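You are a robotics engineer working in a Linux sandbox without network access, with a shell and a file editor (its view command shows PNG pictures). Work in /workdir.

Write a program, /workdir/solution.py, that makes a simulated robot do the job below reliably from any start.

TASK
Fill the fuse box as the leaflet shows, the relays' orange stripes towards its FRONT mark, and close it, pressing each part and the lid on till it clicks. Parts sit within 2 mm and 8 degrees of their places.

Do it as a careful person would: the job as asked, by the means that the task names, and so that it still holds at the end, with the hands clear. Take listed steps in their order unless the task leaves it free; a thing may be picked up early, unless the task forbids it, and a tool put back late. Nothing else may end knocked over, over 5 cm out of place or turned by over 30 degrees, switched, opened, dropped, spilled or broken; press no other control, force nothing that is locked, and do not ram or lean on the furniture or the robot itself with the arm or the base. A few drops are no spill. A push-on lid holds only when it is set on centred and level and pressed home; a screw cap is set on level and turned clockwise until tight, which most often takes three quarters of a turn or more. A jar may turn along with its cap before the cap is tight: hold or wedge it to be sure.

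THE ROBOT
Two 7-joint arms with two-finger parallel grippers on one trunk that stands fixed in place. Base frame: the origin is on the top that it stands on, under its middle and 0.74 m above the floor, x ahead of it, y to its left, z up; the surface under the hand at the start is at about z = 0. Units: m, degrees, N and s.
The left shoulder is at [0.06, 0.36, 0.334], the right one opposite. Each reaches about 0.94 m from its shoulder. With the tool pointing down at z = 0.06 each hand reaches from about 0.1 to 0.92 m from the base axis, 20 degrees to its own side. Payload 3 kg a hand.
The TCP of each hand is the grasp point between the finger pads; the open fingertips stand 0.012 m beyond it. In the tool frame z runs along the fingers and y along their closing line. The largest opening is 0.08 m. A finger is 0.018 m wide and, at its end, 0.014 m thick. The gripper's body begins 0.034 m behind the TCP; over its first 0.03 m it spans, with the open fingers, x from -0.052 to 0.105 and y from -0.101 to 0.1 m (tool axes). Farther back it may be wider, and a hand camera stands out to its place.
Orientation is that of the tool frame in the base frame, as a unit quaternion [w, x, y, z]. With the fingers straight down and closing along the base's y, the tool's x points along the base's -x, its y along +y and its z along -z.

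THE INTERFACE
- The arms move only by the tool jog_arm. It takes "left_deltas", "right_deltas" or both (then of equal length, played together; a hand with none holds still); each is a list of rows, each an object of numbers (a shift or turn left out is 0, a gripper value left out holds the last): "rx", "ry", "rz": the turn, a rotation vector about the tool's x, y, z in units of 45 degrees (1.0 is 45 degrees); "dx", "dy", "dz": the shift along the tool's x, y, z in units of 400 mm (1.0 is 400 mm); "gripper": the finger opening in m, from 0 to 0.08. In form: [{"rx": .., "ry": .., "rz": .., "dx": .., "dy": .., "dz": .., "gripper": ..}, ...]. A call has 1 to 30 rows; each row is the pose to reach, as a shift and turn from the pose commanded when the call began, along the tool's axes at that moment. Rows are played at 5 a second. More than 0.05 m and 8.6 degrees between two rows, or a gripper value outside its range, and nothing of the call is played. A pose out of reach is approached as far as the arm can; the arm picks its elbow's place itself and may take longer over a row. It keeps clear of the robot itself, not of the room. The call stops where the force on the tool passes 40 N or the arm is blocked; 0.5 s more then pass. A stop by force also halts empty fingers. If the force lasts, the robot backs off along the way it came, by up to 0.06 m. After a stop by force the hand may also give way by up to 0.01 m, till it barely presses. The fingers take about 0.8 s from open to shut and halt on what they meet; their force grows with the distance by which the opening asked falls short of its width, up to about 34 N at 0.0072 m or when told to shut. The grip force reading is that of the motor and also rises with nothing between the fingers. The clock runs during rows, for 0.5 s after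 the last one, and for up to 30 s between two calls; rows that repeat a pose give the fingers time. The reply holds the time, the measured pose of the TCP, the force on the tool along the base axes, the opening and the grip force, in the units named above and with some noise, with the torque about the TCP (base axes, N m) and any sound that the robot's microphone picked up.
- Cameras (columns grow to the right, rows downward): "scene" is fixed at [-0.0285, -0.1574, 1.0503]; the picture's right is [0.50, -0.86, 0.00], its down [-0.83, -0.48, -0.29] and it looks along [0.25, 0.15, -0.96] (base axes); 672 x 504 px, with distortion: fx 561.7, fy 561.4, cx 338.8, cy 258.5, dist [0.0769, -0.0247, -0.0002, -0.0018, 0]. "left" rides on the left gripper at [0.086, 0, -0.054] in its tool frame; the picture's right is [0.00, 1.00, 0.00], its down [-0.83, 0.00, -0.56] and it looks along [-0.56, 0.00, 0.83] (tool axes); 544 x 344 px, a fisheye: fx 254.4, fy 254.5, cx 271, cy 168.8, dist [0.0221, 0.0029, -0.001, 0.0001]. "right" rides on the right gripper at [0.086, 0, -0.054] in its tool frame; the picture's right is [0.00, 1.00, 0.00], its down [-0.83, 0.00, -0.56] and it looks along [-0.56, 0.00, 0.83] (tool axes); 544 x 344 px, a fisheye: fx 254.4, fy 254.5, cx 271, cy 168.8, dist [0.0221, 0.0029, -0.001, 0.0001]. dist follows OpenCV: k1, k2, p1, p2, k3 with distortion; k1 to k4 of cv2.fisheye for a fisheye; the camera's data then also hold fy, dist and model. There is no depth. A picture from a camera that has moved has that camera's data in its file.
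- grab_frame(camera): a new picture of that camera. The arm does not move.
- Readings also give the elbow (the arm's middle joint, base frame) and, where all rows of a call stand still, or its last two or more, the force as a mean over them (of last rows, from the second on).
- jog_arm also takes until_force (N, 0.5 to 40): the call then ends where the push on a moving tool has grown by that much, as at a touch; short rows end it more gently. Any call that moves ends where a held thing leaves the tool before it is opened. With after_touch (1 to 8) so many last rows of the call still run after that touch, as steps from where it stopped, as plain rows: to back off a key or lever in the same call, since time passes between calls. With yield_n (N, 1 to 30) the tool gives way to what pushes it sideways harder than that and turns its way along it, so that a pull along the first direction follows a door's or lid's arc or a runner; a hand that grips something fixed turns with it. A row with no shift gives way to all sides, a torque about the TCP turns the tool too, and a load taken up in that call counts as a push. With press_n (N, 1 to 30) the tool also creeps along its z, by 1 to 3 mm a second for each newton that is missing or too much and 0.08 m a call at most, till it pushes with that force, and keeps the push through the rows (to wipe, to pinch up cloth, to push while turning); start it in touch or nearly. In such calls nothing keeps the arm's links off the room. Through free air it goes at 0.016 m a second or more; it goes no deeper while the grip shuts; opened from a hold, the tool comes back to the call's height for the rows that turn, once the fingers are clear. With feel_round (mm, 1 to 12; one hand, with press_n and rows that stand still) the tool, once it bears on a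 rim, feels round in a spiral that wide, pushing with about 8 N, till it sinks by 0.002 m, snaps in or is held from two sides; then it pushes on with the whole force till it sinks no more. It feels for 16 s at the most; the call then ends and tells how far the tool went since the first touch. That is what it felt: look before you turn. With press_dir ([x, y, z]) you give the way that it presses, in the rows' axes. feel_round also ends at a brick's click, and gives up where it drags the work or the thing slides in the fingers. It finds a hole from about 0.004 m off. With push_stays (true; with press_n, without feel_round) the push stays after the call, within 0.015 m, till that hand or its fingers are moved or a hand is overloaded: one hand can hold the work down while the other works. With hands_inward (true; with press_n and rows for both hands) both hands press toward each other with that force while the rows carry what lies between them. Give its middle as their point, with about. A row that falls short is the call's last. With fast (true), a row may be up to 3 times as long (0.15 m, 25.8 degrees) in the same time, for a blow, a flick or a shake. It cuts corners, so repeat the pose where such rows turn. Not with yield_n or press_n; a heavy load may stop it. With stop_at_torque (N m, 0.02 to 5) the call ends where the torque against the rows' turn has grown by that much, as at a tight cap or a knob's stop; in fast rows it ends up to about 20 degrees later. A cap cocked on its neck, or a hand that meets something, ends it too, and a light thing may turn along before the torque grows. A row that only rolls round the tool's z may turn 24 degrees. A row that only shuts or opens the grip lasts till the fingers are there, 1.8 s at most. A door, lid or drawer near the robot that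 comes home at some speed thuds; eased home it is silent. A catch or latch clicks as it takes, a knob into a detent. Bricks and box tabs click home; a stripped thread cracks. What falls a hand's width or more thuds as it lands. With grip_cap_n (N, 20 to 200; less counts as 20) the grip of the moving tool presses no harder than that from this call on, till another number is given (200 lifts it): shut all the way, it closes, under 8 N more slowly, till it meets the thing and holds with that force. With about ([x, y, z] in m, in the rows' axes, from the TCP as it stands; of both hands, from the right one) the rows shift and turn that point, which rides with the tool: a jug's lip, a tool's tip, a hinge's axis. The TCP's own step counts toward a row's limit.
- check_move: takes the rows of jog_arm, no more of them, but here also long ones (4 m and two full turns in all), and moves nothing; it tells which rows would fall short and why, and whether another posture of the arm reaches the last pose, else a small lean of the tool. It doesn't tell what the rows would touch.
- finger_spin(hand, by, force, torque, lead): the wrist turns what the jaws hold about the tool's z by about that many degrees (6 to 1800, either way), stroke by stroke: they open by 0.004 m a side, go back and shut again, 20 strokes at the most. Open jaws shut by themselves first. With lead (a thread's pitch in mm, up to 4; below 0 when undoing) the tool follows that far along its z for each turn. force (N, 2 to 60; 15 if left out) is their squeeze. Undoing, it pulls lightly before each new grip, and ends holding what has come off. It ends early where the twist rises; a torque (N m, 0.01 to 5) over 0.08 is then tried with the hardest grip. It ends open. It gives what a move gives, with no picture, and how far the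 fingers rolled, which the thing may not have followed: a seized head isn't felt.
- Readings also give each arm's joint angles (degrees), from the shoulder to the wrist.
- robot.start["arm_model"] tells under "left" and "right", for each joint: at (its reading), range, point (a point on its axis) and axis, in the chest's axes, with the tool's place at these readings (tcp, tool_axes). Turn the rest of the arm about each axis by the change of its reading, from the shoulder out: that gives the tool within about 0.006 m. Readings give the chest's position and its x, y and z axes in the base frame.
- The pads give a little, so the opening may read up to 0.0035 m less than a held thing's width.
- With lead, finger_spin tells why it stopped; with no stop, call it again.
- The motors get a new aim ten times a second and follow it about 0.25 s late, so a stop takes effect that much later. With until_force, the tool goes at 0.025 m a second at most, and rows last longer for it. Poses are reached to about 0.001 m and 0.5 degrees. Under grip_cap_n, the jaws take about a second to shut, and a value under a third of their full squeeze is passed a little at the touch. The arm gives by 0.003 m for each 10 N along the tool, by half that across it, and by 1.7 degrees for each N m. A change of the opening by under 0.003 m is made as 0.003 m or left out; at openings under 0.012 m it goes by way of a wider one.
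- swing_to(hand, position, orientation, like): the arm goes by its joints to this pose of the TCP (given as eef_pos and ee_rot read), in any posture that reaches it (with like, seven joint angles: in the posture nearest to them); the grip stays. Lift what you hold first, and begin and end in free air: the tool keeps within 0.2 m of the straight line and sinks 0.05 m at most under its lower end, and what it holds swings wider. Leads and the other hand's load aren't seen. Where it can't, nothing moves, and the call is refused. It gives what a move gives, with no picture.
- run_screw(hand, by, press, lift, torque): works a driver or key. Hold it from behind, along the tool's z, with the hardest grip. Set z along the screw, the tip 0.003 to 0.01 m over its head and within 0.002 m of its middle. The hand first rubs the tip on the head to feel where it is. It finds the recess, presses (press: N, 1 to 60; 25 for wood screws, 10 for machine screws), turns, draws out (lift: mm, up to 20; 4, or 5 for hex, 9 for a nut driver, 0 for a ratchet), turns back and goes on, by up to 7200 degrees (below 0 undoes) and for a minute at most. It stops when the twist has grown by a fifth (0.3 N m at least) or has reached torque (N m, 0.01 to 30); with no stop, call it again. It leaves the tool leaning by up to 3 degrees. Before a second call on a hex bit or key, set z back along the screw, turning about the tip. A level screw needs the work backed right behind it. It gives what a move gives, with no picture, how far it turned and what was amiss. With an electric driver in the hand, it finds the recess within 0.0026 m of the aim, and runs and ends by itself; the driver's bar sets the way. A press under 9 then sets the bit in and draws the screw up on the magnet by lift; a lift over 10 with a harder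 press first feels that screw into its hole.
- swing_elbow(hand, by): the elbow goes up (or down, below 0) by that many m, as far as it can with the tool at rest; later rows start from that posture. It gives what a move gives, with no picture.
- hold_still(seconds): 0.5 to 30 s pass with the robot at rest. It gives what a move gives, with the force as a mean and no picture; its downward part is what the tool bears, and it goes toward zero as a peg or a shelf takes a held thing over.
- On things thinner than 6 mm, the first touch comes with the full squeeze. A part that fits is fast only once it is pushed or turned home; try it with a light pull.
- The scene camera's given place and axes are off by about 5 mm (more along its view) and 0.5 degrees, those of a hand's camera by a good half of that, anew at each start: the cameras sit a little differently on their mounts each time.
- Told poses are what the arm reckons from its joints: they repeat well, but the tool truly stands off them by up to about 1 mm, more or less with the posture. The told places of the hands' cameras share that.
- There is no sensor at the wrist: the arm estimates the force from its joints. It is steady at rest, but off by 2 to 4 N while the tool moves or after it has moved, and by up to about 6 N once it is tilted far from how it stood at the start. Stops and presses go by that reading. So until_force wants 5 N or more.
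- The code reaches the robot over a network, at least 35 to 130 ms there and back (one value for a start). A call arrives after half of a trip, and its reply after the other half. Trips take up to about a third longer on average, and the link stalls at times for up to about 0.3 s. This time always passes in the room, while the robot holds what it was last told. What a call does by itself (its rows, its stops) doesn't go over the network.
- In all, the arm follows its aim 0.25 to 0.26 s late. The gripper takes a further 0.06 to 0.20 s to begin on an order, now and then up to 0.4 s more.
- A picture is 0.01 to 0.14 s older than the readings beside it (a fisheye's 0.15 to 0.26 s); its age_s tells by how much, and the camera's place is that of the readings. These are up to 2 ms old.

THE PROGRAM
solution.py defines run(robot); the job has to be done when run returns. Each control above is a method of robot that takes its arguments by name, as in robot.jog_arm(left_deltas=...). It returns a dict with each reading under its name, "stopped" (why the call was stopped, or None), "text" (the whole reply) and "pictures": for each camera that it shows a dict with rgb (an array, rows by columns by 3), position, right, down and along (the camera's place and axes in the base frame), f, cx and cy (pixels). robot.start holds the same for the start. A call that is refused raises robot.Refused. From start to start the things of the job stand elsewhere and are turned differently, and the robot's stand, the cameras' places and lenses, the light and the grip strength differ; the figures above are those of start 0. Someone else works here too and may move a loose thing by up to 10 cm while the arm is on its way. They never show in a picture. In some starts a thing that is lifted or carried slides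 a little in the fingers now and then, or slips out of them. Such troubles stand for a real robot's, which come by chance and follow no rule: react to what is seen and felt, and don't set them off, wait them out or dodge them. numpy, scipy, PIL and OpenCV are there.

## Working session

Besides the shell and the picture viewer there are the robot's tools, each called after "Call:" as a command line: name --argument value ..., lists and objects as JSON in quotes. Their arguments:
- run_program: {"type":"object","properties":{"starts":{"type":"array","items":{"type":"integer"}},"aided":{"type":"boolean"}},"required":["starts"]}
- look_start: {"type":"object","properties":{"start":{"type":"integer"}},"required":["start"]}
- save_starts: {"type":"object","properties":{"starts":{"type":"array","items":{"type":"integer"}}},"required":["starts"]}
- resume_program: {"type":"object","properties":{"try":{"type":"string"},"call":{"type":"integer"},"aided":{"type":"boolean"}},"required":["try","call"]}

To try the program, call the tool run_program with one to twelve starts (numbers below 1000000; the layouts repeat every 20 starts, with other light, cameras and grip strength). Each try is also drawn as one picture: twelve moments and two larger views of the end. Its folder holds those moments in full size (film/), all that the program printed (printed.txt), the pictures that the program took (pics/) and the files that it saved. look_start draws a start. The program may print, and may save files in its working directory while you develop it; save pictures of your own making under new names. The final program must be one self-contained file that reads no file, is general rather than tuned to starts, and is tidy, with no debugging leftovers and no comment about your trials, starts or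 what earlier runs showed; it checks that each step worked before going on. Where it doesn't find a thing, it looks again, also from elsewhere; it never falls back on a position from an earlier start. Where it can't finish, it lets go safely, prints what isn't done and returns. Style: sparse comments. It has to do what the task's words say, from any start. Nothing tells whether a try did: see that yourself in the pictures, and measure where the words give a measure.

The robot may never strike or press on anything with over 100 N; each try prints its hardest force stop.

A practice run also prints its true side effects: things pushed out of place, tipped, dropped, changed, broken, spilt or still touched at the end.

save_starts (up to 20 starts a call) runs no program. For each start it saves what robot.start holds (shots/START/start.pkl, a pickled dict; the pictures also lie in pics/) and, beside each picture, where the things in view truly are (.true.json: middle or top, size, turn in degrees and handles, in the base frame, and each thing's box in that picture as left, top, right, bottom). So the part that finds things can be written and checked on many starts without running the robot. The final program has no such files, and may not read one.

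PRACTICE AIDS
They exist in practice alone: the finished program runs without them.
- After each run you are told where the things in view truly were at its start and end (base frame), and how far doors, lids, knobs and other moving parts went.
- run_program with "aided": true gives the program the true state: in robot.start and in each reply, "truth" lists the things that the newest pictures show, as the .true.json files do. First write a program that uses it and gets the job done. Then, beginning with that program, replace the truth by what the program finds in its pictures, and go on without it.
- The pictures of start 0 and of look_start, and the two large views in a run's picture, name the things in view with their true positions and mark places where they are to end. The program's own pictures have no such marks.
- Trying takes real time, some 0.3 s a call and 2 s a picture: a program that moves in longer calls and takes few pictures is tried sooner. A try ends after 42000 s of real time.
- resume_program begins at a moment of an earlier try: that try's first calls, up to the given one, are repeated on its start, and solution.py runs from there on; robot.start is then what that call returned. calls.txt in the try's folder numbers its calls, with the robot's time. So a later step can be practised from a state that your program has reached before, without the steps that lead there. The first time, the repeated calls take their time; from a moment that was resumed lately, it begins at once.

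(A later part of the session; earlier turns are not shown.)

```bash
cd /workdir; f=runs/043_start402/log.txt; sed -n '124,136p;205,227p;306,314p;1104,1112p' $f | cut -c1-150; echo; sed -n '505,522p;586,592p;643,647p' $f | cut -c1-250; grep -n "left the tool" runs/043_start402/calls.txt | cut -c1-250 | head
```

```text
  147 view 29
first 0.78
measure black cube relay flat q0.89 rough [ 1. -0. -0.] [-0.  -0.  -0.6] fine [ 0.8 -0.1 -0. ] [ 0.  -0.  -0.1]
stripe [0.91 0.5  0.36 0.47]
  148 317s r jog4 p[247.1 275.   68.5] r[   0.2   -0.2 -179.8] F[ 1 -1  0] w35.5 J[  65   41    9  100  -10   40 -100]  
  149 320s r jog11 p[247.2 274.9  52.2] r[   0.2   -0.2 -179.8] F[ 1  0 -1] w35.5 J[  65   43    9  100  -10   38 -100]  
  150 321s r jog2 p[247.2 274.9  52.4] r[   0.2   -0.  -179.8] F[ 1  0 -1] w27.0 J[  65   43    9  100  -10   38 -100]  
held [0.25 0.   3.91] [   0.18    0.   -180.  ]
  151 323s r jog9 p[246.9 274.3  64.6] r[   0.2   -0.2 -179.8] F[ 1 -1 -2] w27.0 J[  65   41   10  100  -10   39 -100]  
CHECK 4 insert call 151
  REFUSED a part slipped out of the fingers
SETBACK a part slipped out of the fingers
  153 327s r jog5 p[246.7 275.  145.7] r[   0.2   -0.2 -179.8] F[ 1 -2 -2] w0.0 J[  63   33   12  101   -9   47 -101]  
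  216 481s r jog11 p[474.4  -4.  345.1] r[ 22.8 -16.4  85.4] F[ 0 -2  2] w35.0 J[ 32  -6   3 128  30  50 -70]  
  217 482s r jog2 p[474.7  -4.1 345.3] r[ 22.8 -16.5  85. ] F[ 2 -1  2] w26.7 J[ 32  -6   3 128  30  50 -69]  
stripe [0.28 0.33 0.58 0.29]
held [-1.38  0.    7.37] [ -0.19  -0.   180.  ]
  218 484s l jog2 p[474.1  14.6 328.7] r[-54.  -46.3 -78.1] F[1 1 3] w34.3 J[  47   -6  -20  137   83   55 -120]  
  219 485s l jog3 p[474.8  28.6 335.3] r[-53.9 -46.3 -78.1] F[0 1 3] w34.3 J[  46   -7  -21  138   81   56 -119]  
  220 487s l jog8 p[481.9 128.  381.4] r[-54.  -46.3 -78.1] F[1 2 3] w34.3 J[  38  -17  -27  140   67   65 -113]  
  222 492s l jog20 p[520.3 359.5 429.2] r[0.1 0.  0. ] F[0 1 0] w34.3 J[ 10 -18  -9 124  -3  74   2]  
CHECK 9 regrip call 222
  224 497s r jog15 p[378.7 273.9 118.7] r[-0.1  0.1 89.8] F[ 1 -2  0] w26.7 J[ 59  43   6  87  -5  50 -24]  
  225 499s r jog7 p[379.1 273.9  66.5] r[-0.1  0.3 89.8] F[ 1 -1  0] w26.7 J[ 59  48   6  86  -6  46 -23]  
  226 503s r jog15 p[379.  274.1  48.2] r[-0.1  0.3 89.8] F[1 0 1] w26.7 J[ 59  50   5  86  -6  45 -23] stopped in row 15 (right hand): the force on t
regrip touch -6.7
  227 505s r jog4 p[378.9 274.1  48.1] r[-0.1  0.3 89.8] F[1 0 0] w33.8 J[ 59  50   5  86  -6  45 -23]  
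  228 506s r jog3 p[378.2 274.8  51.7] r[-0.1  0.3 90.3] F[ 1  0 -1] w33.8 J[ 59  50   6  86  -6  45 -24]  
  229 507s r jog2 p[378.7 275.1  51.5] r[-0.1 -0.4 90.4] F[ 0 -1  0] w26.7 J[ 59  50   5  86  -6  44 -24]  
held [-0.34  0.    4.  ] [  -0.25    0.   -180.  ]
  230 view 41
measure black cube relay flat q0.39 rough [-0.2 -3.9  0. ] [-0.  -0.   0.5] fine [ 0.8 -4.9  0. ] [-0.  -0.   0.5]
held [4.56 0.   3.99] [  -0.25    0.   -180.  ]
  REFUSED a part slipped out of the fingers
SETBACK a part slipped out of the fingers
  232 511s r jog5 p[378.7 275.   89.4] r[-0.1 -0.1 90.4] F[ 0 -1 -2] w0.0 J[ 58  46   6  87  -6  48 -24]  
  305 678s l jog3 p[380.8  23.5 312.2] r[-43.    7.6 -64.6] F[0 0 0] w34.0 J[ 29  -8   4 134  44  71 -57]  
  306 680s l jog8 p[431.4  75.8 394.4] r[-43.    7.6 -64.6] F[-2  0  1] w34.0 J[ 24  -9  -2 122  38  85 -55]  
  308 682s l jog8 p[476.8 172.1 396.1] r[-26.3   7.3 -43. ] F[0 0 1] w34.0 J[ 18 -12  -3 123  24  81 -36]  
  309 685s l jog12 p[518.9 359.5 429.8] r[ 0.   0.  -0.2] F[0 0 0] w34.0 J[  7 -18  -6 124  -2  74   2]  
CHECK 14 regrip call 309
  311 693s r jog30 p[398.7 128.3 172.6] r[ 30.8  10.4 103.7] F[-1 -1 -1] w26.7 J[ 41  26   8 108  26  61 -73]  
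  REFUSED a part slipped out of the fingers
SETBACK a part slipped out of the fingers
  313 699s r jog5 p[392.8 242.1 159.7] r[  -7.9    1.7 -148.9] F[ 0 -1 -2] w0.0 J[  46   38   17   90   -6   56 -147]  
held [0.42 0.   7.41] [   0.32    0.   -180.  ]
  999 2206s l jog2 p[377.1  18.2 289.5] r[-78.2 -16.  -67.3] F[0 2 4] w17.7 J[  26   -1   -2  141   76   81 -101]  
  1000 2207s l jog3 p[384.   30.8 294.1] r[-78.2 -16.  -67.3] F[-1  2  3] w17.7 J[  25   -2   -3  141   75   82 -100]  
  1001 2209s l jog8 p[434.  124.4 323.5] r[-78.2 -16.  -67.3] F[0 1 3] w17.7 J[ 17  -1 -10 135  64  94 -99]  
  1003 2214s l jog20 p[518.6 358.8 430.5] r[ 0.1 -0.1  0.2] F[ 1  0 -1] w17.7 J[  5 -18  -4 124  -2  75   2]  
CHECK 60 regrip call 1003
  REFUSED a part slipped out of the fingers
SETBACK a part slipped out of the fingers
  1006 2221s r jog5 p[378.7 276.2 135.3] r[   0.7    0.2 -179.8] F[ 1 -1 -1] w0.0 J[  65   41   -2   87    1   51 -117]  

  473 1043s r jog6 p[176.9 274.6 106.6] r[ 47.1  -0.2 173.4] F[-1 -2 -3] w28.0 J[  47   43   30   98   11   53 -115]  
  474 1044s r swi0 p[176.9 274.6 106.5] r[ 47.1  -0.2 173.4] F[ 0 -2 -2] w28.0 J[  53   42   24   98   17   54 -119]  
  476 1051s r jog30 p[378.2 250.9 105.6] r[ -0.5 -30.    1.7] F[ 0 -1  1] w28.0 J[106  49 -44 104   6  28  70]  
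  477 1052s r jog2 p[379.1 250.8 106. ] r[  0.1 -30.3   0.2] F[ 1 -1  1] w28.0 J[106  50 -44 104   6  28  71]  
  478 1054s r jog7 p[379.6 250.4  53.9] r[  0.1 -30.3   0.2] F[0 0 1] w28.0 J[104  55 -41 102   7  24  73]  
  479 1057s r jog15 p[379.2 251.4  41.2] r[  0.1 -30.3   0.2] F[1 0 2] w28.0 J[103  57 -40 101   8  24  73] stopped in row 12 (right hand): the force on the tool changed by as much as was asked; the commanded pose now  
  480 1059s r jog7 p[379.3 250.9  59.3] r[  0.1 -30.3   0.2] F[ 1  0 -2] w35.0 J[104  55 -41 102   7  25  73]  
CHECK 25 advance black cube relay call 480
PLAN black cube relay fit left 1.2
  481 1061s r jog6 p[379.1 250.7  99.1] r[  0.1 -30.3   0.2] F[ 0  0 -2] w35.0 J[106  50 -43 104   6  27  72]  
  482 1063s r swi0 p[379.2 250.9  99.4] r[  0.1 -30.4   0.2] F[ 0 -1 -1] w35.0 J[ 82  40 -18 102 -33  32  96]  
  484 1066s r jog12 p[429.1  32.1 217.4] r[ -9.3 -17.9  -6. ] F[ 1  2 -1] w35.0 J[ 70   7 -19 130 -26  44  76]  
  485 1069s r jog12 p[ 479.1 -186.3  334.4] r[-7.1 -4.8 -4.9] F[ 1  1 -2] w35.0 J[ 59 -20 -31 136 -21  62  44]  
  486 1070s r swi0 p[ 479.1 -186.1  334.4] r[-7.1 -4.8 -4.9] F[ 1  1 -2] w35.0 J[ 59 -19 -31 136 -21  62  44]  
  487 1072s r jog10 p[ 516.2 -347.3  422.3] r[-0.3 -0.2 -0.3] F[ 0  0 -2] w35.0 J[ 53 -27 -43 125 -19  76  18] stopped in row 9 (right hand): the arm was blocked (forearm on something outside); the commanded pose is now t 
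SETBACK the right hand was stopped on its way
  488 1074s r jog5 p[ 515.9 -348.   452.2] r[-0.3 -0.3 -0.3] F[ 0  1 -2] w35.0 J[ 53 -27 -42 121 -18  80  18]  
  489 1076s r swi0 p[ 515.9 -347.9  451.8] r[-0.3 -0.3 -0.3] F[ 1  0 -2] w35.0 J[ 21 -20 -16 121  -6  78   7]  
measure black cube relay  q-0.65 rough [ 5.5  8.6 -0.4] [-1.9 -1.6  1.8] fine [ 5.8  8.3 -0.3] [-2.1  0.   0.3]
find black cube relay 4 [5987] (array([145.03, 153.76,  26.  ]), array([0.47, 0.88, 0.  ]), array([ 0., -0.,  1.]))
CHECK 29 advance black cube relay call 552
PLAN black cube relay aside left 3.3
SETBACK no room for the left hand
  553 1224s l jog5 p[321.1 157.9 148.6] r[  0.3   0.1 -89.7] F[0 1 0] w79.8 J[ 38 -16   0 169   0  27 -52]  
  555 1226s l jog9 p[427.4 194.3 233.5] r[  0.    0.1 -57.7] F[0 0 0] w79.8 J[ 27 -16  -3 153  -1  44 -33]  
PLAN black cube relay aside right 3.4
  608 1378s l jog9 p[446.4 216.  209. ] r[  0.5   0.1 -57.8] F[-1  0 -1] w79.8 J[ 22 -12  -2 152  -1  40 -36]  
  609 1381s l jog13 p[520.3 358.2 430.1] r[0.2 0.  0.2] F[0 1 0] w79.8 J[ 10 -18  -9 124  -3  75   3]  
SETBACK no room for the right hand
  611 1386s r jog22 p[224.1  40.  180.5] r[0.  0.2 0.1] F[ 1 -1 -1] w80.0 J[ 43  -5  25 150   4  35  65]  
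```

```bash
cd /workdir && ls && wc -l src/*.py && cat build.sh && cat src/a_kit.py src/b_view.py
```

```text
build.sh
crop.py
dev
pics
runs
sheet.py
shots
solution.py
src
start0
t.py
t2.py
v.png
v1.png
v2.png
  162 src/a_kit.py
  204 src/b_view.py
  365 src/c_parts.py
  216 src/d_arm.py
  177 src/e_job.py
  247 src/f_plan.py
  130 src/g_find.py
  375 src/h_job.py
 1876 total
#!/bin/bash
# build.sh [extra dev files...] : sources + extras + logging hook ; build.sh final : sources only
cd /workdir
if [ "$1" = final ]; then cat src/*.py > solution.py; else cat src/*.py "$@" dev/hook.py > solution.py; fi
python -c "import ast;ast.parse(open('solution.py').read())"
"""Fill the fuse box as its leaflet shows and close it. Lengths are in mm."""
import time
from contextlib import suppress
from dataclasses import dataclass, replace
from functools import cache, cached_property
from itertools import compress, islice, product

import cv2
import numpy as np
from scipy.optimize import least_squares
from scipy.spatial.transform import Rotation


class Setback(Exception):
    """A step did not work and has to be tried again."""


class Slipped(Setback):
    """What was held has left the fingers."""


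# ---------------------------------------------------------------- geometry

X, Y, Z = np.eye(3)


def turn(axis, degrees):
    return Rotation.from_rotvec(np.multiply(axis, degrees), degrees=True).as_matrix()


def turn_of(matrix):
    return Rotation.from_matrix(matrix).as_rotvec(degrees=True)


def norm(v):
    return np.linalg.norm(v, axis=-1)


def grid(*axes):
    return np.stack(np.meshgrid(*axes, indexing="ij"), -1).astype(float)


class Pose:
    def __init__(self, p=(0, 0, 0), R=np.eye(3)):
        self.p, self.R = np.array(p, float), R

    def __matmul__(self, other):
        if isinstance(other, Pose):
            return Pose(self @ other.p, self.R @ other.R)
        return np.asarray(other) @ self.R.T + self.p

    def __add__(self, shift):
        return Pose(self.p + shift, self.R)

    @property
    def inv(self):
        return Pose(-self.p @ self.R, self.R.T)

    def nudged(self, v):
        """Shifted and turned by six numbers in its own axes."""
        return self @ Pose(v[:3], turn(v[3:6], 1))

    def towards(self, other, share):
        spin = turn(turn_of(self.R.T @ other.R), share)
        return Pose(self.p + share * (other.p - self.p), self.R @ spin)

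    def gap(self, other):
        return norm(other.p - self.p), norm(turn_of(self.R.T @ other.R))


class Solid:
    """A cuboid. Without a colour it may look like anything."""

    def __init__(self, pose, size, colour=None):
        self.pose, self.half, self.colour = pose, np.array(size, float) / 2, colour

    @classmethod
    def between(cls, low, high, colour=None):
        return cls(Pose(np.add(low, high) / 2), np.abs(np.subtract(high, low)), colour)

    @classmethod
    def standing(cls, x, y, length, width, foot, top, colour=None):
        return cls(Pose((x, y, (foot + top) / 2)), (length, width, top - foot), colour)

    def placed(self, frame, colour=None):
        return Solid(frame @ self.pose, 2 * self.half, colour or self.colour)

    def corners(self):
        return self.pose @ (grid(*[(-1, 1)] * 3).reshape(-1, 3) * self.half)

    def skin(self, spacing):
        counts = np.ceil(2 * self.half / spacing).astype(int) + 1
        unit = grid(*[np.linspace(-1, 1, n) for n in counts]).reshape(-1, 3)
        return self.pose @ (unit[np.abs(unit).max(1) == 1] * self.half)

    def dots(self, spacing):
        """Evenly scattered surface points, each with its normal and its share of the area."""
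        rows = []
        for normal in np.r_[np.eye(3), -np.eye(3)]:
            area = 4 * self.half[normal == 0].prod()
            count = np.arange(max(1, round(area / spacing ** 2))) + 0.5
            unit = np.tile(normal, (len(count), 1))
            unit[:, normal == 0] = 2 * np.c_[count / len(count), count * 0.618034 % 1] - 1
            rows += [np.r_[self.pose @ (u * self.half), normal, area / len(count)] for u in unit]
        return np.array(rows)

    def distance(self, points):
        out = np.abs(self.pose.inv @ points) - self.half
        return norm(np.maximum(out, 0)) + np.minimum(out.max(-1), 0)

    def entry(self, origin, rays):
        """How far each ray runs before it enters; inf where it misses."""
        start, way = self.pose.inv @ origin, rays @ self.pose.R + 1e-12
        a, b = (-self.half - start) / way, (self.half - start) / way
        near, far = np.minimum(a, b).max(-1), np.maximum(a, b).min(-1)
        return np.where((near < far) & (near > 0), near, np.inf)


class Post(Solid):
    """An upright cylinder, for keeping clear of."""

    def distance(self, points):
        return norm((points - self.pose.p)[..., :2]) - self.half[0]


def first_hit(solids, origin, rays):
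    return np.min([s.entry(origin, rays) for s in solids] + [np.full(rays.shape[:-1], np.inf)], 0)


def clearance(solids, points, most=20):
    low, high = points.min(0) - most, points.max(0) + most
    near = [s for s in solids
            if np.all(np.abs(s.pose.p - (low + high) / 2)
                      < (high - low) / 2 + np.abs(s.pose.R) @ s.half)]
    return min([s.distance(points).min() for s in near] + [most])


# ---------------------------------------------------------------- the kit
# Kit frame: origin on the table under the box's middle, FRONT towards -x.

BOARD_TOP, BOX_TOP = 12, 50
BOX_SIZE = (121, 216)
LABEL_ROWS = (
    (18.8, (86.1, 42.2, -2.0, -37.6, -66.0, -93.9), (11, 9.5, 14.5, 9, 14, 11)),
    (-17.3, (86.5, 43.5, 0.6, -42.9, -86.0), (10, 10, 10, 10, 10)),
    (-57.3, (94.5, 67.5, 40.9, 13.7, -13.5, -40.2, -67.9, -94.5), (10, 10, 7.5, 10, 10, 10, 11, 10)),
)
LABELS = np.array([(x, y, BOX_TOP) for x, ys, _ in LABEL_ROWS for y in ys])
LABEL_REACH = np.concatenate([row[2] for row in LABEL_ROWS])

BOARD = Solid.standing(71, 0, 297, 547, 0, BOARD_TOP, "board")
BOX = [Solid.standing(0, 0, 129, 223, BOARD_TOP, 43.5, "box"),
       Solid.standing(0, 0, *BOX_SIZE, 43.5, BOX_TOP, "box")]
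CRADLE = ([Solid.standing(0, y, 60, 8, BOARD_TOP, 26, "white") for y in (-117, 117)]
          + [Solid.standing(x, y, 8, 30, BOARD_TOP, 26, "white") for x in (-70, 70) for y in (-83.5, 83.5)])
PRINT = [Solid.standing(x, y, 8, 2 * reach + 2, BOX_TOP, BOX_TOP + 0.1, "white")
         for (x, y, _), reach in zip(LABELS, LABEL_REACH)]
FILLED_BOX = Solid.standing(0, 0, *BOX_SIZE, BOARD_TOP, 64)
LEAFLET = Solid(Pose((240, 0, 0), turn(Y, 30.5)) @ Pose((10, 0, 155)), (20, 520, 320))
ROOM = [Solid.between((-500, -900, -200), (500, 900, 0), "wood"),
        Solid.between((430, -900, 0), (630, 900, 900)),
        Solid.between((-500, -815, 0), (500, -615, 900)), LEAFLET]


# ---------------------------------------------------------------- hands and cameras

DOWN = np.diag([-1.0, 1.0, -1.0])
TIP, WRIST = 12.9, -215
CAMERA = Pose((86, 0, -54.6), turn(Y, -34.24) @ turn(Z, 90))
PALM = [Solid.between((-33, -101, -140), (33, 101, -34)),
        Solid.between((-53, -32, -140), (106, 32, -34))]


def fingers(opening):
    inner = opening / 2
    return [Solid.between((-width, side * (inner + near), low), (width, side * (inner + far), high))
            for side in (-1, 1)
            for width, near, far, low, high in ((9, 0, 14, -8, TIP), (10.5, 3, 24, -20, -8),
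                                                (10.5, 12, 34, -34, -20))]


class View:
    """A fisheye picture with the pose of the hand that took it."""

    def __init__(self, picture, tool, mount, opening, gains):
        self.rgb, self.opening = np.float32(picture["rgb"] * gains), opening
        self.focal = np.array([picture["f"], picture["fy"]])
        self.middle = np.array([picture["cx"], picture["cy"]])
        self.warp = np.r_[picture["dist"][::-1], 1]
        self.size = np.array(self.rgb.shape[1::-1])
        self.grey = self.rgb.mean(-1)
        self.set_pose(tool, mount)

    def set_pose(self, tool, mount):
        self.tool, self.pose = tool, tool @ mount
        self.hand = [s.placed(tool, "grey") for s in fingers(self.opening) + PALM[:1]]

    @property
    def all_pixels(self):
        return grid(*map(np.arange, self.size)).transpose(1, 0, 2)

    @cached_property
    def all_rays(self):
        return self.rays(self.all_pixels).astype(np.float32)

    def project(self, points, pose=None):
        q = (pose or self.pose).inv @ points
        radius = norm(q[..., :2]) + 1e-9
        angle = np.arctan2(radius, q[..., 2])
        scale = angle * np.polyval(self.warp, angle ** 2) / radius
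        return q[..., :2] * scale[..., None] * self.focal + self.middle

    def rays(self, pixels):
        flat = (pixels - self.middle) / self.focal
        angle = bent = norm(flat) + 1e-9
        for _ in range(5):
            angle = bent / np.polyval(self.warp, angle ** 2)
        return np.concatenate([flat * (np.sin(angle) / bent)[..., None],
                               np.cos(angle)[..., None]], -1) @ self.pose.R.T

    def covers(self, pixels):
        inside = np.all((pixels > 3) & (pixels < self.size - 4), -1)
        return inside & (norm((pixels - self.middle) / self.focal) < 1.04)

    def sees(self, points, solids=()):
        rays = points - self.pose.p
        free = first_hit(self.hand + list(solids), self.pose.p, rays / norm(rays)[..., None])
        return self.covers(self.project(points)) & (free > norm(rays) - 1)


def sample(image, pixels, method=cv2.INTER_LINEAR):
    flat = pixels.reshape(len(pixels), -1, 2).astype(np.float32)
    values = cv2.remap(image, flat[..., 0], flat[..., 1], method)
    return values.reshape(pixels.shape[:-1] + image.shape[2:])


# ---------------------------------------------------------------- finding the box

def find_box(view):
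    """Rough pose of the kit: a dark rectangle with the white labels on it."""
    step = 1.5
    plan = grid(np.arange(0, 620, step), np.arange(-400, 400, step), [BOX_TOP])[:, :, 0]
    seen = view.sees(plan)
    image = np.log(sample(view.grey, view.project(plan)) + 10)
    image = np.where(seen, image - np.median(image[seen]), 0).astype(np.float32)
    cells = grid(*[np.arange(-96, 97) * step] * 2)
    outside = (np.abs(cells) - np.divide(BOX_SIZE, 2)).max(-1)
    text = np.any([np.all(np.abs(cells - label[:2]) < (3.5, reach - 1), -1)
                   for label, reach in zip(LABELS, LABEL_REACH)], 0)
    blank, around = (outside < 0) & ~text, (outside > 8) & (outside < 20)
    pattern = (text / text.sum() + 0.5 * around / around.sum()
               - 1.5 * blank / blank.sum()).astype(np.float32)

    def match(yaw):
        turned = cv2.warpAffine(pattern, cv2.getRotationMatrix2D((96, 96), yaw, 1), pattern.shape)
        score = cv2.filter2D(image, -1, turned, borderType=cv2.BORDER_CONSTANT)
        return score.max(), yaw, plan.reshape(-1, 3)[score.argmax()] * (1, 1, 0)

    rough = max(map(match, range(-180, 180, 5)), key=lambda m: m[0])[1]
    _, yaw, place = max(map(match, rough + np.arange(-3, 3.1, 0.5)), key=lambda m: m[0])
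    return Pose(place, turn(Z, yaw))


def read_labels(view, kit):
    """The socket labels that are in plain sight, and their pixel centres."""
    points, pixels = [], []
    for label, reach in zip(LABELS, LABEL_REACH):
        centre = label
        patch = grid(np.linspace(-6.3, 6.3, 43), np.linspace(-reach - 0.6, reach + 0.6, 75), [0])[:, :, 0]
        if not view.sees(kit @ (centre + patch[::21, ::37])).all():
            continue
        for _ in range(5):
            grey = sample(view.grey, view.project(kit @ (centre + patch)))
            dark, bright = np.percentile(grey, (35, 98))
            ink = np.clip(grey - dark - 0.15 * (bright - dark), 0, None) + 1e-6
            peak = cv2.dilate(cv2.GaussianBlur(grey, (0, 0), 1).max(0)[None], np.ones((1, 17)))
            ink /= np.maximum(cv2.GaussianBlur(peak, (0, 0), 5) - dark, 10)
            centre = centre + np.tensordot(ink, patch, 2) / ink.sum()
        if bright > dark + 25 and np.percentile(grey[[0, -1]], 95) < dark + 0.35 * (bright - dark):
            points.append(label)
            pixels.append(view.project(kit @ centre))
    return np.reshape(points, (-1, 3)), np.reshape(pixels, (-1, 2))


def levelled(pose):
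    return Pose(pose.p * (1, 1, 0), turn(Z, turn_of(pose.R)[2]))


def align(view, box, read, leeway):
    """The box's pose as this one view has it, and how many of the points read in it agree."""
    start, move = box, np.zeros(6)
    for _ in range(3):
        points, pixels = read(box)

        def misses(v):
            return np.r_[(view.project(start.nudged(v) @ points) - pixels).ravel() / 0.25, v / leeway]

        move = least_squares(misses, move, loss="soft_l1").x
        box = start.nudged(move)
    return box, int(np.sum(norm(view.project(box @ points) - pixels) < 0.8))


def fit_labels(view, box, leeway=(8, 8, 8, 1, 1, 2)):
    return align(view, box, lambda guess: read_labels(view, guess), leeway)


class Lettering:
    """The look of the empty box's labels, half by half, to find them again where parts hide some."""
    STEP, REACH = 0.25, 16
    SPOTS = np.concatenate([LABELS + side * LABEL_REACH[:, None] * Y for side in (-0.45, 0.45)])
    PATCH = STEP * grid(range(-13 - REACH, 17 + REACH), range(-22 - REACH, 23 + REACH), [0])[:, :, 0]
    CORE = np.s_[REACH:-REACH, REACH:-REACH]

    def __init__(self):
        self.looks = np.zeros((len(self.SPOTS),) + self.PATCH[self.CORE].shape[:2], np.float32)

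    def patches(self, view, box, solids=()):
        rim = self.SPOTS[:, None] + grid((-4, 0, 4.5), (-6, -2, 2, 6), [0]).reshape(-1, 3)
        for index in np.flatnonzero(view.sees(box @ rim, solids).all(1)):
            yield index, np.sqrt(sample(view.grey, view.project(box @ (self.SPOTS[index] + self.PATCH))))

    def learn(self, view, box):
        box, count = fit_labels(view, box)
        for index, patch in self.patches(view, box) if count >= 6 else ():
            core = patch[self.CORE]
            self.looks[index] += (core - core.mean()) * (150 / norm(box @ self.SPOTS[index] - view.pose.p)) ** 8

    def read(self, view, box, solids):
        points, pixels = [], []
        for index, patch in self.patches(view, box, solids):
            match = cv2.matchTemplate(patch, self.looks[index], cv2.TM_CCOEFF_NORMED)
            peak = np.array(np.unravel_index(match.argmax(), match.shape)) - self.REACH
            if self.looks[index].any() and match.max() > 0.8 and np.abs(peak).max() < self.REACH:
                points.append(self.SPOTS[index])
                pixels.append(view.project(box @ (points[-1] + (*self.STEP * peak, 0))))
        return np.reshape(points, (-1, 3)), np.reshape(pixels, (-1, 2))

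    def fit(self, view, box, solids):
        return align(view, box, lambda guess: self.read(view, guess, solids), (1.5, 1.5, 0.3, 0.08, 0.08, 0.4))


def fit_mount(views, kit, mount):
    """Camera mount and kit pose from several views of the labels; the kit's height is known."""
    loose = (8, 8, 8, 2, 2, 1)
    readings = []
    for view in views:
        seen, count = fit_labels(view, kit, leeway=loose)
        if count >= 6:
            points, pixels = read_labels(view, seen)
            good = norm(view.project(seen @ points) - pixels) < 0.8
            readings.append((view, points[good], pixels[good]))
    if len(readings) < 3:
        raise Setback("too few views show the box's labels")

    def unpack(v):
        return kit.nudged([v[0], v[1], 0, 0, 0, v[2]]), mount.nudged(v[3:9])

    def misses(v):
        box, camera = unpack(v)
        out = [v[3:6] / 5, v[6:9] / 0.6]
        for (view, points, pixels), slop in zip(readings, v[9:].reshape(-1, 6)):
            off = view.project(box @ points, view.tool.nudged(slop) @ camera) - pixels
            out += [off.ravel() / 0.15, slop[:3] / 0.3, slop[3:] / 0.05]
        return np.concatenate(out)

    return unpack(least_squares(misses, np.zeros(9 + 6 * len(readings))).x)
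```

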